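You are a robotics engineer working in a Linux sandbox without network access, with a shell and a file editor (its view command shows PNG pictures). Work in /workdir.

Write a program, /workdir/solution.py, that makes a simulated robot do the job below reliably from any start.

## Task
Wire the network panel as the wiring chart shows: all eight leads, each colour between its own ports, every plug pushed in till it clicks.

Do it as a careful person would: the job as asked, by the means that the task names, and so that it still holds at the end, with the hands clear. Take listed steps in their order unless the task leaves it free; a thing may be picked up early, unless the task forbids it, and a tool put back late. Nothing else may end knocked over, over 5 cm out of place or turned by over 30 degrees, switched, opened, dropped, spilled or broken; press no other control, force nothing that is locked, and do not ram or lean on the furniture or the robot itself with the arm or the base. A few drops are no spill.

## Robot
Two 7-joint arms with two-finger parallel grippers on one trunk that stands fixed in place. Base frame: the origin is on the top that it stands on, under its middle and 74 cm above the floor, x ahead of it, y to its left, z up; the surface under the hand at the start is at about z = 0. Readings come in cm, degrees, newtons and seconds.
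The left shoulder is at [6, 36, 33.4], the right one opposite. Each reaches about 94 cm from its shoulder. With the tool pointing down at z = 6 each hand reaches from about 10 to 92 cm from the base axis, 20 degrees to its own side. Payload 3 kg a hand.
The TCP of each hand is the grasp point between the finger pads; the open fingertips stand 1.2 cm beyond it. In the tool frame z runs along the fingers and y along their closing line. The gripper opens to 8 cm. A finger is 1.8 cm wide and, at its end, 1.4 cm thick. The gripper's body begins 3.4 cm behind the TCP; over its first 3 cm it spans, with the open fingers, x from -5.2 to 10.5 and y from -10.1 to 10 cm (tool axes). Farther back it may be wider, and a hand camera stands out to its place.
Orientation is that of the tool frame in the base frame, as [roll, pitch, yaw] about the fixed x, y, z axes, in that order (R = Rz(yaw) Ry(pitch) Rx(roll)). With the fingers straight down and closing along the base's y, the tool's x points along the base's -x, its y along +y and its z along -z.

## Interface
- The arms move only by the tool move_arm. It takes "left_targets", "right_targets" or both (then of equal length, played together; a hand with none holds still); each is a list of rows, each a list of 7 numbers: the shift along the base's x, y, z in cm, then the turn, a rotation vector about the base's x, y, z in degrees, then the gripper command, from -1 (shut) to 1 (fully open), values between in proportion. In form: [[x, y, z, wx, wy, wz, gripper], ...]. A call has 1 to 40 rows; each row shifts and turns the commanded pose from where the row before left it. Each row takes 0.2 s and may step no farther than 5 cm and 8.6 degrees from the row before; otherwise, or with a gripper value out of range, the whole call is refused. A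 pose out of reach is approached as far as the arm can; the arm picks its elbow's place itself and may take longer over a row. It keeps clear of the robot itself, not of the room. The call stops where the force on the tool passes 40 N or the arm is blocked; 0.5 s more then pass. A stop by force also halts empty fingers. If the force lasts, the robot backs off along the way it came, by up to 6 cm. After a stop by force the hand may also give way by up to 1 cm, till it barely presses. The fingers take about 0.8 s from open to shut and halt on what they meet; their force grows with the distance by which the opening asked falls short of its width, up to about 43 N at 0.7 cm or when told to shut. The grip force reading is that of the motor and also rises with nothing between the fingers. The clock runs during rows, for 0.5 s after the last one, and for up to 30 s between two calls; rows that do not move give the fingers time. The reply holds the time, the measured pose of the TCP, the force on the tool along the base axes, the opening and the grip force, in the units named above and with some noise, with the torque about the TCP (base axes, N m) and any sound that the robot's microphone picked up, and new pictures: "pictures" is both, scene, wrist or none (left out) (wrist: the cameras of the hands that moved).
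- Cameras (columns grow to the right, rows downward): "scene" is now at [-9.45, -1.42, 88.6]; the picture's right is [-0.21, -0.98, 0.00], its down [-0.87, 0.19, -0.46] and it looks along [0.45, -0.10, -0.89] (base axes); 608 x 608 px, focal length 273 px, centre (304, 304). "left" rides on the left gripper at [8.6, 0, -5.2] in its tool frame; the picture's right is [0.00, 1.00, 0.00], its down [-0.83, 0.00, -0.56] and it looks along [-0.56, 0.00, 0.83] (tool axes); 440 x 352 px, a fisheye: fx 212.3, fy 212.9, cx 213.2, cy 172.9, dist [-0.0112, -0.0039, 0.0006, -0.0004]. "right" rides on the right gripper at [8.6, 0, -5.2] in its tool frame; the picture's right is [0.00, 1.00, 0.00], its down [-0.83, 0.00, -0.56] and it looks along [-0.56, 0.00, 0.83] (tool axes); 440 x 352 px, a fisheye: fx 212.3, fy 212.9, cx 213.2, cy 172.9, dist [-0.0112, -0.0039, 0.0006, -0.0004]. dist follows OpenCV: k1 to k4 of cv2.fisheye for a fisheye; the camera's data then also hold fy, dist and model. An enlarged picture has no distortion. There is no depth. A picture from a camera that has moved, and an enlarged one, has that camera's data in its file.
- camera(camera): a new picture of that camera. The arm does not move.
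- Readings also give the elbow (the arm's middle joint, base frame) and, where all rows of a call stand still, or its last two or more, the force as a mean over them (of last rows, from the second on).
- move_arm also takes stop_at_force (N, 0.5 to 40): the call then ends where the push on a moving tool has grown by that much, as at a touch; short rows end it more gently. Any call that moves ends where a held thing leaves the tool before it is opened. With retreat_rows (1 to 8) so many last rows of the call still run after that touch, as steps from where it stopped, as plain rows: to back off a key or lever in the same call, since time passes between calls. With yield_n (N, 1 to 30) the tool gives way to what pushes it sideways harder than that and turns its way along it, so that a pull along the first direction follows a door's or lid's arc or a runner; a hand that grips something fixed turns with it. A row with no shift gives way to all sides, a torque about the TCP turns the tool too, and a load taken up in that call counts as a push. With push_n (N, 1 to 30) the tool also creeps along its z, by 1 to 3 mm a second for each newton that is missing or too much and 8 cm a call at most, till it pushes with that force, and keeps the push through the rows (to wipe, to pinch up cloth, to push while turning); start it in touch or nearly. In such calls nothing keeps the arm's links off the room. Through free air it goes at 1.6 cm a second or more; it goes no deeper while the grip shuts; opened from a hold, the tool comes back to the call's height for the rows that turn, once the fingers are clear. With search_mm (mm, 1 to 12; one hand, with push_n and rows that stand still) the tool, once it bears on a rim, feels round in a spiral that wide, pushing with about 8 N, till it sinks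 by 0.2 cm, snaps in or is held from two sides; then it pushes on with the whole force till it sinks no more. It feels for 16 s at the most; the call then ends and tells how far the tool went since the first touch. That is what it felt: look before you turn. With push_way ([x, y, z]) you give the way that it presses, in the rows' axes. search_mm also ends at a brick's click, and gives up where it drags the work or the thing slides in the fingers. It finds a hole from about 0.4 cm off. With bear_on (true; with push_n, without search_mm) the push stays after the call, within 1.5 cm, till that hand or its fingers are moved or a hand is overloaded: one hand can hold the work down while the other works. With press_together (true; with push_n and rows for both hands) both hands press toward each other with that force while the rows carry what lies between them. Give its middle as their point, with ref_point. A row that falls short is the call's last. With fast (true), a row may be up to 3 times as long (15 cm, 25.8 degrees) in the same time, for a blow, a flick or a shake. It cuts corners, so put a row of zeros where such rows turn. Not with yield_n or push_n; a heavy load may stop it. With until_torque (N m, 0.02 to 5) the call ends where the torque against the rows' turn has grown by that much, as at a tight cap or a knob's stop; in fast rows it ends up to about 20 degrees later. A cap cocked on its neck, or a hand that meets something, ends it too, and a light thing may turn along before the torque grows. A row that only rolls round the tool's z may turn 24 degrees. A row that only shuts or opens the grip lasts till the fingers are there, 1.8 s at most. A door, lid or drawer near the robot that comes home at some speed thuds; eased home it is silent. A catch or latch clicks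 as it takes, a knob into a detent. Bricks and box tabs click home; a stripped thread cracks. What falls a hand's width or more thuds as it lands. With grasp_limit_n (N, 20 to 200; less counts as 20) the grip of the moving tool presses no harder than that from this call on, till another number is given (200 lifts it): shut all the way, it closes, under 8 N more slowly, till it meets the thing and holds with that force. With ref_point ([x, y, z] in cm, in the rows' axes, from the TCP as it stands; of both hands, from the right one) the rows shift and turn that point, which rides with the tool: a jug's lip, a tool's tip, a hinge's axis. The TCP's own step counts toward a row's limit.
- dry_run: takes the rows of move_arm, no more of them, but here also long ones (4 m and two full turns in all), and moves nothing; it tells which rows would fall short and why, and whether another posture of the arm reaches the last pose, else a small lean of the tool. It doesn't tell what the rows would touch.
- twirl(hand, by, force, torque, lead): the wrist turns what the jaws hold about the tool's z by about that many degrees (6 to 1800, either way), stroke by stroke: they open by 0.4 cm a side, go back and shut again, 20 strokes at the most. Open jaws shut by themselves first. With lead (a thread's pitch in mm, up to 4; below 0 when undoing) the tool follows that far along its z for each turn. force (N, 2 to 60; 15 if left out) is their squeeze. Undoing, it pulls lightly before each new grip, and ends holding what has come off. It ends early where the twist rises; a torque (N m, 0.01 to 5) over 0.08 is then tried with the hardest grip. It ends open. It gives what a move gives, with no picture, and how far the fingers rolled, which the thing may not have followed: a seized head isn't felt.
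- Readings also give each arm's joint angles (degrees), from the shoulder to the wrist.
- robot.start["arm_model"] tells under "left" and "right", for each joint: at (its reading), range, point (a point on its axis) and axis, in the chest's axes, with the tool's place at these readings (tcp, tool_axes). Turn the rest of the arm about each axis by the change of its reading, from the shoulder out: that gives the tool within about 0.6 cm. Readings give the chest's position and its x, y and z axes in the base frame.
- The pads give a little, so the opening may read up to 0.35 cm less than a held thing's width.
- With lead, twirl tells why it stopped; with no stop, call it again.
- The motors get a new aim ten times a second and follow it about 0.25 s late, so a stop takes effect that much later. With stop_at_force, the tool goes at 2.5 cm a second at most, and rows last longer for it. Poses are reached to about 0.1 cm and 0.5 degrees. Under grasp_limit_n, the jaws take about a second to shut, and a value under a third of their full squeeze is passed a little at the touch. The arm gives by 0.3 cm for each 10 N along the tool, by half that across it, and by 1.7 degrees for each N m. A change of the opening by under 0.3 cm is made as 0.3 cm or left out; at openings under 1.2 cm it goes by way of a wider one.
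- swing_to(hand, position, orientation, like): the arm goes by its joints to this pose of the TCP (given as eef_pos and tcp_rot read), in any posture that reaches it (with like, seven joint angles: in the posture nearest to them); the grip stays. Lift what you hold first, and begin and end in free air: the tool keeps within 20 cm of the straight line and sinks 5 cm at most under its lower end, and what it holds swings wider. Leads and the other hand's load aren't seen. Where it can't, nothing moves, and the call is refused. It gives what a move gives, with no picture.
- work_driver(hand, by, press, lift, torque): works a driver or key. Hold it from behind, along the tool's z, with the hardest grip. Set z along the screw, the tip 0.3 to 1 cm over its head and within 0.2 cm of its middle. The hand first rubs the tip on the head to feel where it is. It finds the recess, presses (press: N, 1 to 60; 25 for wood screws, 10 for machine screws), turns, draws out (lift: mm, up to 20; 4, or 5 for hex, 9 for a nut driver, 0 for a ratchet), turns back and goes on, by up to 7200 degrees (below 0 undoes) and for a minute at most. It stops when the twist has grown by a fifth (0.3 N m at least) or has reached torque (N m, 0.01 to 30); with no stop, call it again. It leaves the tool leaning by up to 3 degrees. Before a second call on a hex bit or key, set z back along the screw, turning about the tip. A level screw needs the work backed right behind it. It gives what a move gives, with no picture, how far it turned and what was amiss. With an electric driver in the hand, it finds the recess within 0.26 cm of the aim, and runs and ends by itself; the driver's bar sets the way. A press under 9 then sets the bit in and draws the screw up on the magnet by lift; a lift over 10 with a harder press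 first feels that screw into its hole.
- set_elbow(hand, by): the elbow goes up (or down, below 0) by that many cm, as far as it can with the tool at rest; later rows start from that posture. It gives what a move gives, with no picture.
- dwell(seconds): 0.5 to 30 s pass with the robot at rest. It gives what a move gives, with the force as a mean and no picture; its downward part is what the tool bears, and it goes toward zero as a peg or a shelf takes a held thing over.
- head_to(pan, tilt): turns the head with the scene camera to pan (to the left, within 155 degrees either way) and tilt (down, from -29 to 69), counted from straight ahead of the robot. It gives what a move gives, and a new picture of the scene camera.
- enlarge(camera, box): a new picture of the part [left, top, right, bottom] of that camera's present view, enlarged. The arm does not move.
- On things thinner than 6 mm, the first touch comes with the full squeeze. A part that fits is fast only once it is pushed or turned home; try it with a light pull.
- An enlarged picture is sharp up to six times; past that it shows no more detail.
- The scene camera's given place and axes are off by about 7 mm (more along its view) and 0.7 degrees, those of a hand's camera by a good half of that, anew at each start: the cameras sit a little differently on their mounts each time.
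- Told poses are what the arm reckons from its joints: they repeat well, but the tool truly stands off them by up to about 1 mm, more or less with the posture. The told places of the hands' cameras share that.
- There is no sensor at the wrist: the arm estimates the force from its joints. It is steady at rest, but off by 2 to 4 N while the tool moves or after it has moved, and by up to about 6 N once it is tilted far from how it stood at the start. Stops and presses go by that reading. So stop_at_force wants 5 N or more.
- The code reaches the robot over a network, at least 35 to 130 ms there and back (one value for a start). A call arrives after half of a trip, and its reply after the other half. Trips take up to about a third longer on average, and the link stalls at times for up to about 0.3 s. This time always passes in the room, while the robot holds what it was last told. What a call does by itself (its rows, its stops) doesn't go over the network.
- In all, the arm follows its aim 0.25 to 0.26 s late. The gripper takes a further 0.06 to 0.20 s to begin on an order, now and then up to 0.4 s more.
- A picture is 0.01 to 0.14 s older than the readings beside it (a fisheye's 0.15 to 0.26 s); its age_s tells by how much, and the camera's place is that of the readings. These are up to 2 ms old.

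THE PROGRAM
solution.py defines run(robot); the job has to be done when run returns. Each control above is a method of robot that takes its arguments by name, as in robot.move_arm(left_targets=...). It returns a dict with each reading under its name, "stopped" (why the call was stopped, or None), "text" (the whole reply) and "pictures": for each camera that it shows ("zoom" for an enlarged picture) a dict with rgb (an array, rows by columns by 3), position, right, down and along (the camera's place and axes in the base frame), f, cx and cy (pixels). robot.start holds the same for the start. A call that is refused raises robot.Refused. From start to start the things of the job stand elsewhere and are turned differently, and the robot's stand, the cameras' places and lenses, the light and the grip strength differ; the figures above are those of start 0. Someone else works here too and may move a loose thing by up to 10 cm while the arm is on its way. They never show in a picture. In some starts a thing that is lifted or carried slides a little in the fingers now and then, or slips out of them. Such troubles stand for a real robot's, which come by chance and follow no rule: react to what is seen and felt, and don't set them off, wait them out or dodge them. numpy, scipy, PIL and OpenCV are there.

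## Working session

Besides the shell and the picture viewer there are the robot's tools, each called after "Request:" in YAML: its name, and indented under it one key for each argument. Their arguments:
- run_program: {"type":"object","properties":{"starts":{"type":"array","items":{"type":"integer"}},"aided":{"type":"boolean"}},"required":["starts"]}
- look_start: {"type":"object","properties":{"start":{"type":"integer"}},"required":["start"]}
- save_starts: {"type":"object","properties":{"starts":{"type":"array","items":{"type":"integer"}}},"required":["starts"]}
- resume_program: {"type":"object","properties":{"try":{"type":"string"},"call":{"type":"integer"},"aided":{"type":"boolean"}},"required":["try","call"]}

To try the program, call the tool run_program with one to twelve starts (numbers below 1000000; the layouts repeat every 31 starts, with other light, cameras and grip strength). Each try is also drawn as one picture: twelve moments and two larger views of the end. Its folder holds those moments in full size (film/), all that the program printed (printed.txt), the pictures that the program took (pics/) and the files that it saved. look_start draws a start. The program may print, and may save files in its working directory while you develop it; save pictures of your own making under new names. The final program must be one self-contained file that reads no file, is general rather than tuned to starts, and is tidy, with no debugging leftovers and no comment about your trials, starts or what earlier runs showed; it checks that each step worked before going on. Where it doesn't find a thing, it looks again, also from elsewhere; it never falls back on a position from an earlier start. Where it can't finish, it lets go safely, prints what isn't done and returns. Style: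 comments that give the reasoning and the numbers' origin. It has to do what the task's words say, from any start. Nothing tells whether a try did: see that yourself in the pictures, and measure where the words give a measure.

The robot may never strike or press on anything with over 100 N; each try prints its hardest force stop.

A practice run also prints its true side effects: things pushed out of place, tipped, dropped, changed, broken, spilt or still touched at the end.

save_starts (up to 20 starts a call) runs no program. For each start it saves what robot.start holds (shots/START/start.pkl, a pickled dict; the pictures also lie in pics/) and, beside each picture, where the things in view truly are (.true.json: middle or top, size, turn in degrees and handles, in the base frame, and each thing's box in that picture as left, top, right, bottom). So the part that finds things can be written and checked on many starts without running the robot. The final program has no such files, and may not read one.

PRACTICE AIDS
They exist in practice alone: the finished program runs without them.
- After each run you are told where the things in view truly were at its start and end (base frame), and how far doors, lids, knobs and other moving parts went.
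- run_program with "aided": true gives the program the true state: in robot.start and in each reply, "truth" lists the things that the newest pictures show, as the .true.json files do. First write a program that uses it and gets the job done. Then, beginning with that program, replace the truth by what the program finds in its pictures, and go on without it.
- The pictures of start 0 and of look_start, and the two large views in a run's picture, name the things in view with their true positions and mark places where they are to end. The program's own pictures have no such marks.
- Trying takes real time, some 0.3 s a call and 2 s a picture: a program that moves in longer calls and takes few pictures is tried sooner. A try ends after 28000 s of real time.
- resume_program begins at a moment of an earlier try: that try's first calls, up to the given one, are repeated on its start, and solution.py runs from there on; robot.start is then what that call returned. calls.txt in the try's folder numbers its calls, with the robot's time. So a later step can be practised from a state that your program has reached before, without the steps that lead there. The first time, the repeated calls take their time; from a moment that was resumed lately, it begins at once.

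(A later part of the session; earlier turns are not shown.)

```bash
cd /workdir && cat src/a_base.py src/b_panel.py
```

```text
"""Wires the network panel as its chart shows.

The scene camera finds the panel, whose ports then serve to calibrate all three cameras. Each
lead in turn is picked off the table and handed over in the air till either hand holds one of
its plugs by the sides; each plug is pressed into its port till it is heard to click. Every
grip is checked by its width and by a look, and a step that fails is tried anew from whatever
the hands then hold.

Lengths are in cm, angles in degrees. The sizes of panel, plugs, chart and hand are
measured from the cameras' pictures; where things stand is found anew in each run.
"""
import itertools

import cv2
import numpy as np
from scipy.optimize import least_squares
from scipy.spatial.transform import Rotation

HANDS = ("left", "right")
SIDE = {"left": 1, "right": -1}
OTHER = {"left": "right", "right": "left"}
SHOULDER = {"left": np.array([6, 36, 33.4]), "right": np.array([6, -36, 33.4])}
UP = np.array([0.0, 0.0, 1.0])

# The panel, in its own frame: origin at the router's POWER port, u toward the
# rear, v to the left.
TOP = 3.4  # height of the devices' tops, which the ports are flush with
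PORTS = {
    "MODEM LAN": (11.2, 16.5, "lan"), "MODEM POWER": (11.2, 12.7, "power"),
    "SUPPLY A": (11.2, 5.4, "power"), "SUPPLY B": (11.2, 1.8, "power"),
    "SUPPLY C": (11.2, -1.8, "power"), "SUPPLY D": (11.2, -5.4, "power"),
    "DOORBELL POWER": (11.2, -12.7, "power"), "DOORBELL LAN": (11.2, -16.5, "lan"),
    "THERMOSTAT USB": (0, 14.8, "usb"), "ROUTER USB": (0, 6.8, "usb"),
    "ROUTER WAN": (0, 3.4, "lan"), "ROUTER POWER": (0, 0, "power"),
    "ROUTER LAN 1": (0, -3.4, "lan"), "ROUTER LAN 2": (0, -6.8, "lan"),
    "LOCK HUB POWER": (0, -12.9, "power"), "LOCK HUB LAN": (0, -16.7, "lan"),
}
# The devices' tops: u from, u to, v from, v to, brightness (1 is white).
DEVICES = [(6.0, 14.1, 10.3, 18.9, 0.15), (6.0, 14.1, -7.9, 7.9, 0.5), (6.0, 14.1, -18.9, -10.3, 1.0),
           (-5.0, 3.0, 10.7, 18.9, 1.0), (-5.0, 3.0, -8.9, 8.9, 0.15), (-5.0, 3.0, -18.9, -10.7, 0.25)]


# ---------------------------------------------------------------- geometry

def turn(vector):
    """The rotation matrix of a rotation vector in degrees."""
    return cv2.Rodrigues(np.radians(np.asarray(vector, float)))[0]


def turn_between(a, b):
    """The rotation vector in degrees, about the base's axes, that takes frame a to frame b."""
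    return np.degrees(Rotation.from_matrix(b @ a.T).as_rotvec())


def about_z(degrees):
    return turn([0, 0, degrees])


def unit(v):
    return v / np.linalg.norm(v)


def wrap(degrees, period=360):
    return (degrees + period / 2) % period - period / 2


def heading_of(v):
    return np.degrees(np.arctan2(v[1], v[0]))


def tool_frame(heading, lean=0.0):
    """Fingers down, the camera on the side of `heading`, the wrist leaning that way by `lean`."""
    return about_z(heading) @ turn([0, lean, 0]) @ np.diag([1.0, -1.0, -1.0])


def camera_side(pose):
    """The level direction in which a hand's camera stands out."""
    return unit(np.cross(UP, pose.R[:, 1]))


def bearing(hand, point):
    """The heading from a hand's shoulder to a point."""
    return heading_of(point - SHOULDER[hand])


def wrist_turn(hand, pose):
    """How far a hand's camera is turned outward from its arm; the last joint allows -29 to 299 degrees."""
    return wrap(SIDE[hand] * (heading_of(camera_side(pose)) - bearing(hand, pose.p)) - 135) + 135


class Pose:
    """A rigid frame: origin p, axes in the columns of R."""

    def __init__(self, p, R):
        self.p, self.R = np.array(p, float), np.array(R, float)

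    def __matmul__(self, other):
        return Pose(self.p + self.R @ other.p, self.R @ other.R)

    def inverse(self):
        return Pose(-self.R.T @ self.p, self.R.T)

    def outward(self, points):
        return np.asarray(points, float) @ self.R.T + self.p

    def inward(self, points):
        return (np.asarray(points, float) - self.p) @ self.R

    def shifted(self, by):
        return Pose(self.p + by, self.R)

    def nudged(self, x):
        """Shifted by x[:3] and turned by x[3:] (degrees), both in its own axes."""
        return self @ Pose(x[:3], turn(x[3:6]))


class View:
    """An undistorted picture and the camera that took it."""

    def __init__(self, picture, gains=1.0):
        self.rgb = np.uint8(np.minimum(picture["rgb"] * gains + 0.5, 255))
        self.f, self.centre = picture["f"], np.array([picture["cx"], picture["cy"]], float)
        self.camera = self.told = camera_of(picture)

    def project(self, points):
        q = self.camera.inward(points)
        return self.centre + self.f * q[..., :2] / np.maximum(q[..., 2:], 1e-3)

    def ray(self, pixel):
        return unit(self.camera.R @ np.append((pixel - self.centre) / self.f, 1.0))

    def holds(self, pixels, margin=0):
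        return ((pixels >= margin) & (pixels <= np.array(self.rgb.shape[1::-1]) - 1 - margin)).all(-1)

    def sample(self, image, points):
        uv = self.project(points).astype(np.float32)
        return cv2.remap(image, uv[..., 0], uv[..., 1], cv2.INTER_LINEAR, borderMode=cv2.BORDER_CONSTANT)


def camera_of(picture):
    axes = np.column_stack([picture["right"], picture["down"], picture["along"]])
    return Pose(picture["position"], Rotation.from_matrix(axes).as_matrix())


def level_grid(frame, u_range, v_range, per_cm):
    """Points on a frame's u-v plane, laid out as the pixels of a picture (rows: u, columns: v)."""
    u, v = (np.arange(round(a * per_cm), round(b * per_cm) + 1) / per_cm for a, b in (u_range, v_range))
    u, v = np.meshgrid(u, v, indexing="ij")
    return frame.outward(np.dstack([u, v, 0 * u]))


# ---------------------------------------------------------------- the robot

def eased(rows):
    """The rows with each shift spread over a second: a hanging lead's period, so that it is not set swinging."""
    out = np.pad(np.array(rows), ((2, 2), (0, 0)))
    out[:, :3] = np.column_stack([np.convolve(shifts, np.ones(5) / 5) for shifts in np.array(rows).T[:3]])
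    out[:, 6] = rows[0][6]
    return out.tolist()


class Rig:
    """The robot, with absolute poses and calibrated hand cameras."""

    def __init__(self, robot):
        self.robot, self.reply = robot, robot.start
        pictures = robot.start["pictures"]
        self.lens = {name: pictures[name] for name in HANDS + ("scene",)}
        self.mount = {h: self.pose(h).inverse() @ camera_of(pictures[h]) for h in HANDS}
        self.camera_error = {name: np.zeros(6) for name in self.lens}
        self.gains = {name: np.ones(3) for name in self.lens}  # of red, green and blue, to undo the colour cast
        self.opening = {h: 8 for h in HANDS}  # as last commanded
        self.aim = {h: self.pose(h) for h in HANDS}  # likewise: rows count from there, not from the reading
        self.sounds = []

    def pose(self, hand):
        angles = self.reply[hand + "_tcp_rot"]
        return Pose(self.reply[hand + "_eef_pos"], Rotation.from_euler("xyz", angles, degrees=True).as_matrix())

    def width(self, hand):
        return self.reply[hand + "_opening"]

    def call(self, control, **arguments):
        reply = getattr(self.robot, control)(**arguments)
        self.reply = {**self.reply, **reply}
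        self.sounds += [line for line in reply["text"].splitlines() if line.startswith("heard")]
        return reply

    def rows(self, paths, step=4.5, turn_step=8.0):
        """Rows of move_arm that lead the hands through their lists of poses, in step with each other."""
        rows = {h: [] for h in paths}
        at = dict(self.aim)
        for k in range(max(map(len, paths.values()))):
            goals = [path[min(k, len(path) - 1)] for path in paths.values()]
            legs = {h: np.append(g.p - at[h].p, turn_between(at[h].R, g.R)) for h, g in zip(paths, goals)}
            count = 1 + int(max(max(np.linalg.norm(d[:3]) / step, np.linalg.norm(d[3:]) / turn_step)
                                for d in legs.values()))
            for h, goal in zip(paths, goals):
                rows[h] += [[*map(float, legs[h] / count), self.opening[h] / 4 - 1]] * count
                at[h] = goal
        return rows

    def still(self, hand, count):
        return [[0.0] * 6 + [self.opening[hand] / 4 - 1]] * count

    def move(self, paths, step=4.5, gently=False, **options):
        """Plays the paths; tells whether the hands arrived."""
        rows = {h: (eased(r) if gently else r) + self.still(h, 1) for h, r in self.rows(paths, step).items()}
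        for first in range(0, len(next(iter(rows.values()))), 40):
            reply = self.call("move_arm", **{h + "_targets": r[first:first + 40] for h, r in rows.items()}, **options)
            if reply["stopped"] or "out of reach" in reply["text"]:
                self.aim.update({h: self.pose(h) for h in paths})
                return False
        for hand, (*_, goal) in paths.items():
            # A press or a stop leaves the commanded pose up to 1 cm off the measured one, which shows
            # in the next move's miss. A small miss is mostly friction, and is only partly believed.
            now, share = self.pose(hand), 0.3 if self.is_at(hand, goal, 0.25, 1.2) else 1
            self.aim[hand] = Pose(goal.p + share * (now.p - goal.p), turn(share * turn_between(goal.R, now.R)) @ goal.R)
        return all(self.is_at(h, path[-1], 1.6, 6) for h, path in paths.items())

    def is_at(self, hand, goal, cm=1.2, degrees=4):
        now = self.pose(hand)
        return np.linalg.norm(now.p - goal.p) < cm and np.linalg.norm(turn_between(now.R, goal.R)) < degrees

    def reaches(self, paths):
        rows = self.rows(paths, step=400, turn_step=179)
        return "short" not in self.call("dry_run", **{h + "_targets": r for h, r in rows.items()})["text"]

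    def is_contorted(self, hand):
        """The arm picks its own posture, and with use winds up its shoulder or flips its wrist."""
        _, _, shoulder, _, forearm, wrist, _ = self.reply[hand + "_joint angles"]
        return abs(shoulder) > 50 or abs(forearm) > 90 or wrist < 10

    def is_flipped(self, hand):
        """A wrist that is bent over backward soon meets its stops, and no swing rights it while the hand holds a thing."""
        _, _, _, _, forearm, wrist, _ = self.reply[hand + "_joint angles"]
        return abs(forearm) > 110 and wrist < 0

    def raise_elbow(self, hand):
        """An elbow that has sunk to one side would wind up the shoulder as the arm stretches."""
        if 25 < abs(self.reply[hand + "_joint angles"][2]) < 100:
            self.call("set_elbow", hand=hand, by=25)

    def swing(self, hand, pose):
        """Goes by the joints to a pose, in the plain posture: the elbow up, between shoulder and hand."""
        like = [-SIDE[hand] * bearing(hand, pose.p), 0, 0, 120, 0, 60, np.clip(wrist_turn(hand, pose) - 180, -205, 115)]
        angles = Rotation.from_matrix(pose.R).as_euler("xyz", degrees=True)
        try:
            self.call("swing_to", hand=hand, position=pose.p.tolist(), orientation=angles.tolist(), like=[*map(float, like)])
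        except self.robot.Refused:
            return
        self.aim[hand] = self.pose(hand)

    def grip(self, hand, opening):
        self.opening[hand] = min(opening, 8)
        self.call("move_arm", **{hand + "_targets": self.still(hand, 3)})
        return self.width(hand)

    def press(self, hand, way, force, rows, **options):
        self.call("move_arm", **{hand + "_targets": self.still(hand, rows)},
                  push_n=force, push_way=[float(c) for c in way], **options)
        self.aim[hand] = self.pose(hand)

    def look(self, name, point, radius):
        """An enlarged picture of the ball of that radius around a point."""
        lens = self.lens[name]
        camera = camera_of(lens) if name == "scene" else self.pose(name) @ self.mount[name]
        q = camera.nudged(self.camera_error[name]).inward(point)
        if name == "scene":
            offset, half = q[:2] / q[2], radius / q[2]
        else:  # a fisheye's picture is proportional to the angle off its axis
            off_axis = max(np.hypot(q[0], q[1]), 1e-6)
            offset = q[:2] / off_axis * np.arctan2(off_axis, q[2])
            half = np.arctan(radius / np.linalg.norm(q))
        size = np.array(lens["rgb"].shape[1::-1])
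        half = min(half * lens["f"], size.min() / 2)
        middle = np.clip([lens["cx"], lens["cy"]] + offset * lens["f"], half, size - half)
        box = [int(round(c)) for c in (*(middle - half), *(middle + half))]
        view = View(self.call("enlarge", camera=name, box=box)["pictures"]["zoom"], self.gains[name])
        view.camera = view.told.nudged(self.camera_error[name])
        return view

    def heard(self, sound):
        """How often the microphone has picked up that sound."""
        return sum(line.count(sound) for line in self.sounds)

    def aimed_at(self, hand, point, distance, R):
        """The hand's pose, turned as R, that has the point on its camera's axis."""
        return Pose(point - R @ self.mount[hand].outward([0, 0, distance]), R)


# ---------------------------------------------------------------- finding the panel

PORT_PX = 25  # pixels to the cm at which ports are matched


def find_panel(view):
    """The panel's frame, good to about a centimetre, by the pattern of its light and dark devices."""
    per_cm, middle = 3, np.array([4.5, 0, 0])
    grid = level_grid(Pose([0, 0, TOP], np.eye(3)), (0, 75), (-60, 60), per_cm)
    rgb = view.sample(view.rgb, grid).astype(np.float32)
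    # Two channels: log brightness, and redness, which sets the wooden table apart.
    seen = np.dstack([np.log(rgb.mean(2) + 20), 5 * (rgb[..., 0] - rgb[..., 2]) / (rgb.sum(2) + 30)])
    best_score, best = 0.5, None
    for yaw in range(-30, 31):
        u, v, _ = level_grid(Pose(middle, about_z(-yaw)), (-16, 16), (-24, 24), per_cm).transpose(2, 0, 1)
        pattern = np.full(u.shape + (2,), (np.log(112), 1.0), np.float32)
        for u0, u1, v0, v1, brightness in [(-6.5, 14.3, -19.4, 19.4, 0.65)] + DEVICES:
            pattern[(u > u0) & (u < u1) & (v > v0) & (v < v1)] = (np.log(230 * brightness + 20), 0)
        _, score, _, (column, row) = cv2.minMaxLoc(cv2.matchTemplate(seen, pattern, cv2.TM_CCOEFF_NORMED))
        if score > best_score:
            centre = grid[row + 16 * per_cm, column + 24 * per_cm]
            best_score, best = score, Pose(centre - about_z(yaw) @ middle, about_z(yaw))
    return best


def colour_gains(views, panel):
    """Gains for red, green and blue that make the supply's top, which is grey, look grey."""
    grid = level_grid(panel, (7, 13), (-7, 7), 3)
    pixels = np.vstack([view.sample(view.rgb, grid)[view.holds(view.project(grid), 2)] for view in views])
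    if len(pixels) == 0:
        return np.ones(3)
    shares = np.median((pixels + 1.0) / (pixels + 1.0).mean(1, keepdims=True), axis=0)
    return 1 / shares


def port_frame(panel, name):
    return panel @ Pose([*PORTS[name][:2], 0], np.eye(3))


def port_pattern(kind):
    """A port's two bright outlines, and a mask of the dark frame that they bound."""
    u, v, _ = level_grid(Pose(np.zeros(3), np.eye(3)), (-1.2, 1.2), (-1.2, 1.2), PORT_PX).transpose(2, 0, 1)

    def box(along_u, along_v):
        return np.maximum(abs(u) - along_u / 2, abs(v) - along_v / 2)
    outer = box(1.8, 2.1)
    inner = {"lan": box(1.05, 1.4), "usb": box(0.68, 1.45), "power": np.hypot(u, v) - 0.38}[kind]
    lines = np.exp(-(outer / 0.07) ** 2) + np.exp(-(inner / 0.07) ** 2)
    return lines.astype(np.float32), ((outer < 0.06) & (inner > -0.06)).astype(np.float32)


def port_scores(view, panel, name, reach):
    """How well a port's pattern fits at each shift within `reach` of where the panel's frame puts it."""
    frame, span = port_frame(panel, name), (-1.2 - reach, 1.2 + reach)
    if not view.holds(view.project(level_grid(frame, (-1, 1), (-1, 1), 1))).all():
        return None
    patch = view.sample(cv2.cvtColor(view.rgb, cv2.COLOR_RGB2GRAY), level_grid(frame, span, span, PORT_PX))
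    lines, mask = port_pattern(PORTS[name][2])
    scores = cv2.matchTemplate(patch.astype(np.float32), lines, cv2.TM_CCOEFF_NORMED, mask=mask)
    return np.where(abs(scores) <= 1, scores, 0)


def find_port(view, panel, name, reach):
    """The pixel of a port's middle, or None."""
    scores = port_scores(view, panel, name, reach)
    if scores is None:
        return None
    _, best, _, (j, i) = cv2.minMaxLoc(scores)
    if best < 0.55 or not (0 < i < len(scores) - 1 and 0 < j < len(scores) - 1):
        return None

    def summit(a, b, c):
        return 0.5 * (a - c) / (a - 2 * b + c - 1e-9)
    peak = np.array([i + summit(*scores[i - 1:i + 2, j]), j + summit(*scores[i, j - 1:j + 2])])
    return view.project(port_frame(panel, name).outward([*(peak - (len(scores) - 1) / 2) / PORT_PX, 0]))


def recentre(views, panel):
    """Shifts the panel's frame to where all its ports fit at once; the scene camera is off by up to 3 cm."""
    maps = [port_scores(view, panel, name, 4.4) for view in views for name in PORTS]
    slack = np.ones((PORT_PX, PORT_PX))  # the hand camera is not yet calibrated either
    votes = [cv2.dilate(np.maximum(m - 0.4, 0), slack) for m in maps if m is not None]
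    if not votes:
        return panel
    total = cv2.GaussianBlur(sum(votes), (0, 0), PORT_PX / 4)
    j, i = cv2.minMaxLoc(total)[3]
    return panel @ Pose([*(np.array([i, j]) - (len(total) - 1) / 2) / PORT_PX, 0], np.eye(3))


def adjust(views, panel):
    """The camera's error on its mount and the panel's frame that explain the ports in all views.

    Returns them with the number of ports that agree to 0.1 cm. The priors are the
    stated errors of the mount (0.4 cm, 0.4 degrees) against 0.03 cm for a sighting."""
    x, panel = np.zeros(10), recentre(views, panel)

    def apply(x):
        for view in views:
            view.camera = view.told.nudged(x[:6])
        return panel.nudged([*x[6:9], 0, 0, x[9]])

    def misses(x):
        frame = apply(x)
        out = []
        for view, name, pixel in sightings:
            point = port_frame(frame, name).p
            out += list((view.project(point) - pixel) / view.f * np.linalg.norm(point - view.camera.p))
        return np.concatenate([out, x[:6] * 0.03 / 0.4, [x[8] * 0.3], x[[6, 7, 9]] * 0.003])

    for reach in (1.6, 0.8, 0.4):
        frame = apply(x)
        sightings = [(view, name, find_port(view, frame, name, reach)) for view in views for name in PORTS]
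        sightings = [s for s in sightings if s[2] is not None]
        x = least_squares(misses, x, loss="cauchy", f_scale=reach / 4).x
    agreeing = int((np.hypot(*misses(x)[:2 * len(sightings)].reshape(-1, 2).T) < 0.1).sum())
    return x[:6], apply(x), agreeing


def match_square(view, frame, bare_view, bare_frame, half, reach):
    """How well the square about a frame's origin matches its picture on the bare panel, and at which shift."""
    per_cm = 12

    def patch(view, frame, half):
        grey = cv2.GaussianBlur(cv2.cvtColor(view.rgb, cv2.COLOR_RGB2GRAY), (0, 0), 0.8)
        return view.sample(grey, level_grid(frame, (-half, half), (-half, half), per_cm))
    scores = cv2.matchTemplate(patch(view, frame, half + reach), patch(bare_view, bare_frame, half), cv2.TM_CCOEFF_NORMED)
    _, best, _, (j, i) = cv2.minMaxLoc(scores)
    return best, (np.array([i, j]) - (len(scores) - 1) / 2) / per_cm


def refind_panel(view, panel, bare_view, bare_panel):
    """The panel's frame, within 2 cm of the one given, by how its two halves have shifted; or None."""
    middle, *halves = (Pose([4.5, v, 0], np.eye(3)) for v in (0, 10, -10))
    for reach in (2, 0.5, 0.5):
        scores, (left, right) = zip(*(match_square(view, panel @ half, bare_view, bare_panel @ half, 9.5, reach) for half in halves))
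        panel = panel @ middle.nudged([*(left + right) / 2, 0, 0, 0, np.degrees((right[0] - left[0]) / 20)]) @ middle.inverse()
    return panel if min(scores) > 0.65 else None


def emptiness(view, panel, bare_view, bare_panel, name):
    """How much a port looks as it did on the bare panel: 1.0 if empty, or 0.65 with a cord across; mostly under 0.25 if filled."""
    return match_square(view, port_frame(panel, name), bare_view, port_frame(bare_panel, name), 0.7, 0.3)[0]
```

```bash
cd /workdir && cat src/c_plug.py src/d_table.py
```

```text
# ---------------------------------------------------------------- seeing plugs

# A plug's frame: origin in the middle of the body's front face, z toward the tip,
# y between the faces that are gripped. Sizes: the body's (x, y), then the metal tip's (x, y, length).
BODY_LENGTH, BOOT_LENGTH = 2.6, 0.9
PLUGS = {"lan": ((1.3, 1.5), (0.8, 1.17, 1.3)),
         "lan across": ((1.5, 1.3), (1.17, 0.8, 1.3)),  # the same plug, held by its broad faces
         "usb": ((1.0, 1.6), (0.45, 1.2, 0.9)),
         "power": ((1.2, 1.2), (0.55, 0.55, 0.95))}
KIND = {"white": "usb", "yellow": "lan", "green": "lan", "blue": "lan", "black": "power"}


def plug_parts(kind):
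    """The corners of three convex solids: body, boot and tip."""
    def ring(x, y, z, radius):  # a rectangle with rounded corners; a circle where they meet
        a = np.radians(np.arange(7.5, 360, 15))
        c, s = np.cos(a), np.sin(a)
        return np.column_stack([np.sign(c) * (x / 2 - radius) + radius * c,
                                np.sign(s) * (y / 2 - radius) + radius * s, 0 * a + z])

    def section(x, y, z, inset, radius):
        x, y = x - 2 * inset, y - 2 * inset
        return ring(x, y, z, x / 2 if kind == "power" else max(radius - inset, 0.005))
    (x, y), (tip_x, tip_y, tip_z) = PLUGS[kind]
    fillet = [(0, 0.1), (0.03, 0.03), (0.1, 0)]
    body = [section(x, y, z, inset, 0.1) for d, inset in fillet for z in (-d, d - BODY_LENGTH)]
    boot = [ring(0.75, 0.75, -BODY_LENGTH, 0.375), ring(0.5, 0.5, -BODY_LENGTH - BOOT_LENGTH, 0.25)]
    tip = [section(tip_x, tip_y, z, inset, 0) for z, inset in ((0, 0), (tip_z - 0.2, 0), (tip_z, 0.08))]
    return [np.vstack(part) for part in (body, boot, tip)]


PARTS = {kind: plug_parts(kind) for kind in PLUGS}


def ramp(value, zero_at, one_at):
    return np.clip((value - zero_at) / (one_at - zero_at), 0, 1)


def likeness(rgb, colour):
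    """From 0 to 1, how much each pixel looks like a lead of that colour rather than the wooden table."""
    r, g, b = cv2.GaussianBlur(rgb.astype(np.float32), (0, 0), 0.8).transpose(2, 0, 1)
    total = r + g + b + 25
    level = total / np.percentile(total, 65)  # the cameras set their exposure anew for each picture
    if colour == "yellow":
        return ramp((np.minimum(r, g) - b) / total, 0.16, 0.26)
    if colour == "green":
        return ramp((g - np.maximum(r, b)) / total, 0.03, 0.18)
    if colour == "blue":
        return ramp((b - np.maximum(r, (r + g) / 2)) / total, 0.07, 0.23)  # in bright light it clips to cyan
    if colour == "white":
        return ramp((np.maximum(r, g) - b) / total, 0.17, 0.08) * ramp((b - r) / total, 0.2, 0.1) * ramp(level, 0.6, 0.9)
    # Black plastic shines, so it is told by its lack of colour: wood stays red in the shade.
    # The wood's red bleeds into a cord that is few pixels wide, but that is far darker than what lies around it.
    redness = (r - b) / (total + 30)
    wood = np.clip(np.percentile(redness, 65), 0.17, 0.3)
    plain = ramp(redness / wood, 0.65, 0.35) * ramp(level, 1.0, 0.7)
    dark = ramp(total / cv2.morphologyEx(total, cv2.MORPH_CLOSE, np.ones((13, 13))), 0.55, 0.4)
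    return np.maximum(plain, dark) * ramp((np.maximum(g, b) - r) / total, 0.22, 0.13)


def hull_of(view, points):
    """The points' outline in a view: their indices in order, and their pixels."""
    pixels = view.project(points).astype(np.float32)
    order = cv2.convexHull(pixels, returnPoints=False).ravel()
    return order, pixels[order]


def is_inside(polygon, pixels, margin):
    """Which pixels lie in a convex outline (as from hull_of), or within `margin` of it."""
    along = np.roll(polygon, -1, 0) - polygon
    outward = np.column_stack([along[:, 1], -along[:, 0]]) / (np.linalg.norm(along, axis=1)[:, None] + 1e-9)
    return (((pixels[:, None] - polygon) * outward).sum(2) < margin).all(1)


def outline(view, kind, plug):
    """Points on a plug's silhouette (in its frame), their outward normals in the view, and which are the tip's."""
    hulls = [hull_of(view, plug.outward(part)) for part in PARTS[kind]]
    per_cm = view.f / np.linalg.norm(plug.p - view.camera.p)
    points, normals, on_tip = [], [], []
    for index, (part, (order, polygon)) in enumerate(zip(PARTS[kind], hulls)):
        along = np.roll(polygon, -1, 0) - polygon
        lengths = np.linalg.norm(along, axis=1) + 1e-9
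        ends = np.cumsum(lengths)
        at = np.arange(0, ends[-1], 0.1 * per_cm)
        edge = np.searchsorted(ends, at)
        share = (1 - (ends[edge] - at) / lengths[edge])[:, None]
        corners = part[order]
        p = corners[edge] * (1 - share) + np.roll(corners, -1, 0)[edge] * share
        # Body and boot have one colour, and the body hides the tip's root.
        keep = ~is_inside(hulls[1 if index == 0 else 0][1], view.project(plug.outward(p)), 0.08 * per_cm)
        if index == 1:
            keep &= p[:, 2] > 0.05 - BODY_LENGTH - BOOT_LENGTH  # the cord goes on from there
        points.append(p[keep])
        normals.append((np.column_stack([along[:, 1], -along[:, 0]]) / lengths[:, None])[edge][keep])
        on_tip.append(np.full(keep.sum(), index == 2))
    return np.vstack(points), np.vstack(normals), np.concatenate(on_tip)


class Sight:
    """A view, prepared for fitting a plug of one colour."""

    def __init__(self, view, colour, kind):
        self.view, self.kind = view, kind
        # The square root evens out the contrast between dark and bright parts.
        self.tone = np.sqrt(cv2.GaussianBlur(view.rgb.astype(np.float32), (0, 0), 0.85) / 255)
        self.slopes = [cv2.Sobel(self.tone, cv2.CV_32F, *order) / 8 for order in ((1, 0), (0, 1))]
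        self.like = likeness(view.rgb, colour)
        if colour == "black":  # from the side it mirrors the brown table; the dark devices behind it are bluish
            grey, (r, g, b) = self.tone.mean(2), (self.tone ** 2 * 255).transpose(2, 0, 1)
            self.like = ramp(grey / np.percentile(grey, 65), 0.8, 0.5) * ramp((b - r) / (r + g + b + 25), 0.12, 0.04)

    def edginess(self, points, normals):
        """From 0 to 1, how far an edge runs across these normals at each row of points; a faint one counts almost in full."""
        across = np.linalg.norm(sum(self.view.sample(slope, points) * normals[:, k, None] for k, slope in enumerate(self.slopes)), axis=2)
        return (across / (across + 0.015)).mean(1)

    def edges(self, plug, reach):
        """Seeks the plug's edge across its predicted outline, up to `reach` either way.

        Returns the outline's points and normals, the pixels found, their weights, the pixels per cm and which are the tip's."""
        points, normals, on_tip = outline(self.view, self.kind, plug)
        pixels = self.view.project(plug.outward(points))
        per_cm = self.view.f / np.linalg.norm(plug.p - self.view.camera.p)
        stride = max(reach * per_cm / 10, 0.35)
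        steps = np.arange(-16, 17) * stride
        uv = (pixels[:, None] + normals[:, None] * steps[:, None]).astype(np.float32)
        like, tone = (cv2.remap(image, uv[..., 0], uv[..., 1], cv2.INTER_LINEAR, borderMode=cv2.BORDER_REPLICATE)
                      for image in (self.like, self.tone))

        def drop(profile, width):  # the mean of `width` samples inside less that of as many outside
            return sum(profile[:, 5 - k:28 - k] - profile[:, 5 + k:28 + k] for k in range(1, width + 1)) / width
        contrast = np.linalg.norm(drop(tone, 2), axis=2)
        # An edge counts in full where the plug's colour ends at it. The metal tip mirrors
        # its surroundings, so its edges are taken by contrast alone, and only from close by.
        leaving = np.clip(drop(like, 5), 0, 1)
        trust = np.where(on_tip[:, None], 0.3 * (reach < 0.1), leaving + 0.15 * (reach < 0.1))
        strength = contrast * trust * np.exp(-0.5 * (np.arange(-11, 12) / 10) ** 2)
        best, row = strength[:, 1:-1].argmax(1) + 1, np.arange(len(points))
        a, b, c = (contrast[row, best + k] for k in (-1, 0, 1))
        shift = (best - 11 + np.clip(0.5 * (a - c) / np.minimum(a - 2 * b + c, -1e-6), -1, 1)) * stride
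        weights = np.minimum(strength[row, best] / 0.06, 1) * self.view.holds(pixels, 3)
        return points, normals, pixels + normals * shift[:, None], weights, per_cm, on_tip


def fit_plug(sights, guess):
    """Moves a plug's frame till its outline lies on the edges in all views.

    Returns the frame, the share of the outline of body and boot that lies on an edge, how well
    the tip's outline does, and how far the plug seems to have moved between the views."""
    # The unknowns, with how far each may be off: three shifts and three turns in the plug's
    # axes, how much blur has thinned it, and for each view a shift across the line of sight.
    spread = np.array([1, 1, 1, 15, 15, 30, 0.03] + [0.1] * 2 * len(sights))
    x = np.zeros(len(spread))

    def placed(x):
        return [guess.nudged(x).shifted(sight.view.camera.R[:, :2] @ shift) for sight, shift in zip(sights, x[7:].reshape(-1, 2))]

    def misses(x):
        return np.concatenate([((sight.view.project(plug.outward(points)) - pixels) * normals).sum(1) / per_cm - x[6]
                               for sight, plug, (points, normals, pixels, _, per_cm, _) in zip(sights, placed(x), found)])
    for reach in (0.4, 0.25, 0.15, 0.08, 0.05):
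        found = [sight.edges(plug, reach) for sight, plug in zip(sights, placed(x))]
        weights, scale = np.concatenate([f[3] for f in found]), reach / 3
        for _ in range(3):  # Gauss-Newton steps that give less weight to stray edges
            miss = misses(x)
            slopes = np.column_stack([(misses(x + d) - miss) / 0.01 for d in 0.01 * np.eye(len(x))])
            w = weights / (1 + (miss / scale) ** 2) / (3 * scale) ** 2
            x = x - np.linalg.solve(slopes.T * w @ slopes + np.diag(spread ** -2), slopes.T @ (w * miss) + x / spread ** 2)
    body = (weights * np.exp(-(misses(x) / 0.035) ** 2))[~np.concatenate([f[5] for f in found])].mean()
    tips = [sight.edginess(plug.outward(points[None, on_tip]), normals[on_tip])
            for sight, plug, (points, normals, *_, on_tip) in zip(sights, placed(x), found) if on_tip.any()]
    return guess.nudged(x), float(body), float(np.mean(tips or 0)), float(abs(x[7:]).max())


def fit_held(sight, guess):
    """A plug's frame in the fingers, where colour is no help, and how well its outline then lies on edges.

    The pads leave it free only to slide and tilt in their own plane. The camera looks along
    that plane, so one of the shifts shows only in the plug's size and the tilt hardly at all."""
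    points, normals, _ = outline(sight.view, sight.kind, guess)
    points = points * (0.98 if sight.kind == "power" else 0.99)  # the rounded edges mirror what lies behind them

    def best_of(middle, half_sizes, pitches):
        axes = [m + np.arange(-h, h + 1e-6, pitch) for m, h, pitch in zip(middle, half_sizes, pitches)]
        shifts = np.stack(np.meshgrid(*axes), -1).reshape(-1, 3)
        scores = sight.edginess(guess.outward(points + shifts[:, None]), normals)
        return shifts[scores.argmax()], float(scores.max())
    shift, _ = best_of((-0.2, 0, 0), (0.9, 0.15, 1.2), (0.1, 0.03, 0.04))
    shift, quality = best_of(shift, (0.12, 0.02, 0.04), (0.02, 0.01, 0.01))
    return guess.nudged([*shift, 0, 0, 0]), quality


def locate_plugs(sights, middle):
    """The three likeliest frames, but for their twist, of a plug that hangs within 7 cm of `middle`."""
    axes = [np.arange(low, high + 0.01, 0.25) for low, high in ((-7, 7), (-7, 7), (-4, 6))]
    offsets = np.stack(np.meshgrid(*axes, indexing="ij"), -1).reshape(len(axes[0]), -1, 3)
    # A cord with a kink can hold its plug almost level, but mostly it hangs plumb.
    tilts = [(tilt, a) for tilt, pitch in ((0, 360), (18, 60), (36, 30), (56, 30), (76, 30)) for a in range(0, 360, pitch)]
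    plugs = [Pose(middle, about_z(a) @ turn([tilt, 0, 0]) @ about_z(-a) @ tool_frame(0)).nudged([0, 0, BODY_LENGTH / 2, 0, 0, 0])
             for tilt, a in tilts]
    totals, per_cm, half = 0, 12, 36  # the pictures are shrunk to 12 pixels a cm
    for sight in sights:
        view = sight.view
        scale = per_cm * np.linalg.norm(middle - view.camera.p) / view.f
        like = cv2.resize(sight.like, None, fx=scale, fy=scale, interpolation=cv2.INTER_AREA)
        pixels = np.float32((view.project(middle + offsets) + 0.5) * scale - 0.5)
        scores = []
        for plug in plugs:  # all kinds are about as thick as the round one
            outlines = [(hull_of(view, plug.outward(part))[1] - view.project(middle)) * scale for part in PARTS["power"][:2]]
            body, boot = (cv2.fillConvexPoly(np.zeros((2 * half + 1,) * 2, np.float32), np.int32(o + half + 0.5), 1)
                          for o in outlines)
            inside = np.maximum(body, boot)
            around = (cv2.dilate(body, np.ones((15, 15))) - cv2.dilate(body, np.ones((5, 5)))) * (1 - inside)
            match = cv2.filter2D(like, -1, inside / inside.sum() - around / around.sum(), borderType=cv2.BORDER_CONSTANT)
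            scores.append(cv2.remap(np.maximum(match, 0), pixels[..., 0], pixels[..., 1], cv2.INTER_LINEAR))
        totals = totals + np.array(scores) / len(sights)
    totals = totals * (1 - np.array(tilts)[:, :1, None] / 600) * np.exp(-((offsets[..., :2] / 11) ** 2).sum(2))
    best, found = totals.max(0), []
    while len(found) < 3 and best.max() > 0.2:  # a plug scores 0.3 to 0.9
        i, j = np.unravel_index(best.argmax(), best.shape)
        found.append(plugs[totals[:, i, j].argmax()].shifted(offsets[i, j]))
        best[np.linalg.norm(offsets - offsets[i, j], axis=2) < 1.5] = 0
    return found


class CordFinder:
    """Tells how well a view shows a cord along given steps: by its colour and, as on a background of that colour, by its two edges."""

    def __init__(self, sight, near):
        self.view, self.per_cm = sight.view, sight.view.f / np.linalg.norm(near - sight.view.camera.p)
        disc = cv2.getStructuringElement(cv2.MORPH_ELLIPSE, (int(0.55 * self.per_cm) * 2 + 1,) * 2)
        thin = sight.like - 0.7 * cv2.morphologyEx(sight.like, cv2.MORPH_OPEN, disc)  # too thin to be anything else
        self.colour = cv2.GaussianBlur(thin, (0, 0), 0.12 * self.per_cm)
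        # The edges' direction as a doubled angle, so that it does not matter which side is the brighter.
        x, y = (slope * self.per_cm for slope in sight.slopes)
        edges = np.dstack([(y * y - x * x).sum(2), -2 * (x * y).sum(2)]) / ((x * x + y * y).sum(2, keepdims=True) + 0.04)
        self.edges = cv2.GaussianBlur(np.float32(edges), (0, 0), 0.07 * self.per_cm)

    def scores(self, starts, ends):
        pixels = self.view.project(ends)
        a = np.arctan2(*np.moveaxis(pixels - self.view.project(starts), -1, 0)[::-1])
        across, along = 0.2 * self.per_cm * np.dstack([-np.sin(a), np.cos(a)]), np.dstack([np.cos(2 * a), np.sin(2 * a)])
        both = [(cv2.remap(self.edges, np.float32(pixels + side * across), None, cv2.INTER_LINEAR) * along).sum(2) for side in (1, -1)]
        return np.sqrt(self.view.sample(self.colour, ends) + 0.05) + 0.4 * (np.min(both, axis=0) + np.mean(both, axis=0))


def trace_cord(sights, plug):
    """Points along the first 9 cm of the cord, from a plug's boot on: the smooth course that most views show."""
    finders = [CordFinder(sight, plug.p) for sight in sights]
    bends = np.array([(a, b, 0) for a in range(-24, 25, 6) for b in range(-24, 25, 6)])  # degrees in a step of 0.6 cm
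    turns = np.array([turn(bend) for bend in bends])
    boot = plug.nudged([0, 0, -BODY_LENGTH - BOOT_LENGTH, 0, 0, 0])
    courses, axes, totals = boot.p[None, None], boot.R[None], np.zeros(1)
    for _ in range(15):  # each of the best courses so far is tried with each bend; it should lead upward
        turned = axes[:, None] @ turns
        ends = courses[:, -1:] - 0.6 * turned[..., 2]
        seen = np.mean([finder.scores(courses[:, -1:], ends) for finder in finders], axis=0)
        scores = totals[:, None] + seen - 2e-4 * (bends ** 2).sum(1) - 0.4 * turned[..., 2, 2]
        best = np.unravel_index(np.argsort(-scores.ravel())[:300], scores.shape)
        courses, axes, totals = np.hstack([courses[best[0]], ends[best][:, None]]), turned[best], scores[best]
    return courses[0, 1:]


# ---------------------------------------------------------------- seeing what lies on the table

CORD = 0.45  # a cord's thickness
CHART_HALF_WIDTH, CHART_HEIGHT, CHART_SLOPE = 21.4, 26.5, 60


class Probe:
    """Takes means of a level picture over boxes, each given in cm from every one of the chosen pixels."""

    def __init__(self, image, chosen, per_cm):
        self.image, self.pixels, self.per_cm = image, np.argwhere(chosen)[:30000], per_cm

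    def mean(self, heading, along, across):
        counts = [int(np.clip(abs(b - a) / 0.2, 2, 16)) for a, b in (along, across)]
        u, v = np.meshgrid(*(a + (b - a) * (np.arange(n) + 0.5) / n for (a, b), n in zip((along, across), counts)))
        offsets = np.column_stack([u.ravel(), v.ravel()]) @ about_z(heading)[:2, :2].T * self.per_cm
        rows, columns = (np.float32(self.pixels[:, k, None]) + np.float32(offsets[:, k]) for k in (0, 1))
        return cv2.remap(self.image, columns, rows, cv2.INTER_LINEAR, borderMode=cv2.BORDER_REPLICATE).mean(1)

    def sides(self, heading, along, inner, outer):
        """The means over a box to the left and its twin to the right."""
        return np.array([self.mean(heading, along, (side * inner, side * outer)) for side in (1, -1)])


def find_chart(view, panel):
    """The frame of the chart's foot, by the lower edge and corners of the pale sheet behind the panel; or None."""
    per_cm, half = 4, CHART_HALF_WIDTH
    grid = level_grid(Pose(panel.p * [1, 1, 0], panel.R), (16.5, 45), (-45, 45), per_cm)
    pale = np.log(view.sample(view.rgb, grid)[..., 2].astype(np.float32) + 20)  # paper has over twice the wood's blue
    probe = Probe(pale, np.roll(pale, -2, 0) - np.roll(pale, 2, 0) > 0.2, per_cm)
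    best_score, best = 0.4, None
    for yaw in range(-15, 16) if len(probe.pixels) else ():
        edge = probe.sides(yaw, (0, 0.6), 0, half) - probe.sides(yaw, (-0.6, 0), 0, half)
        corners = probe.sides(yaw, (0, 2), half - 1, half) - probe.sides(yaw, (0, 2), half, half + 1)
        scores = (edge + 0.6 * corners).mean(0)
        if scores.max() > best_score:
            best_score, best = scores.max(), Pose(grid[tuple(probe.pixels[scores.argmax()])], panel.R @ about_z(yaw))
    # A wooden lip hides the foot, which lies 1 cm before the edge that shows.
    return best and best.nudged([-1.0, 0, 0, 0, 0, 0])


def lying_scores(probe, kind, heading):
    """About 1 on a plug lying with its tip toward `heading`; with no kind, on a stretch of cord that runs that way."""
    if kind is None:  # the fingers need the room on both sides
        halves = [probe.mean(heading, part, (-0.15, 0.15)) for part in ((-1.2, 0), (0, 1.2))]
        return np.min(halves, axis=0) - probe.sides(heading, (-1.2, 1.2), 0.5, 2.2).sum(0)
    half, front = PLUGS[kind][0][1] / 2, BODY_LENGTH / 2
    # A cord, however it lies, leaves one of the body's four quarters empty. Boot and cord tell the rear from the tip.
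    body = np.min([probe.sides(heading, part, 0.15, half - 0.05) for part in ((-front, 0), (0, front))], axis=(0, 1))
    beside = probe.sides(heading, (-front - 1.2, front), half + 0.2, half + 0.7).mean(0)
    rear = probe.mean(heading, (-3.2, -front), (-CORD / 2, CORD / 2)) - probe.mean(heading, (front + 0.8, 3.6), (-0.4, 0.4))
    return 0.8 * (body - 1.3 * beside) + 0.2 * rear


def lying_spots(view, colour, kind, grid, allowed):
    """Where on a level grid a plug (or, with no kind, a cord) of that colour lies, best first.

    Each spot is (score, crowding, pose): the second tells how much of the room around it
    is taken by leads, and the pose has its x along the plug toward the tip."""
    per_cm = round(1 / np.linalg.norm(grid[1, 0] - grid[0, 0]))
    like = view.sample(likeness(view.rgb, colour), grid)
    narrow, wide = (cv2.blur(like, (round(cm * per_cm),) * 2) for cm in (0.9 if kind else 0.3, 5))
    chosen = allowed & (narrow > (0.65 if kind else 0.45)) & (wide < 0.55)
    if not chosen.any():
        return []
    probe = Probe(like, chosen, per_cm)
    clutter = Probe(view.sample(np.max([likeness(view.rgb, other) for other in KIND], axis=0), grid), chosen, per_cm)
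    headings = np.arange(-180, 180, 6) if kind else np.arange(-90, 90, 6)
    scores = np.array([lying_scores(probe, kind, heading) for heading in headings])
    best, points, spots = scores.max(0), grid[tuple(probe.pixels.T)], []
    while len(spots) < 24 and best.max() > 0.3:
        i = best.argmax()
        heading = headings[scores[:, i].argmax()]
        crowded = clutter.sides(heading, (-1.3, 1.3), 1.0, 2.4)[:, i].sum()
        if kind:  # a cord that shows before the tip runs close along the plug, and would be gripped with it
            crowded += 2 * probe.mean(heading, (2.6, 4.2), (-0.9, 0.9))[i]
        spots.append((float(best[i]), float(crowded), Pose(points[i], about_z(heading))))
        best[np.linalg.norm(points - points[i], axis=1) < 2.4] = 0
    return spots
```

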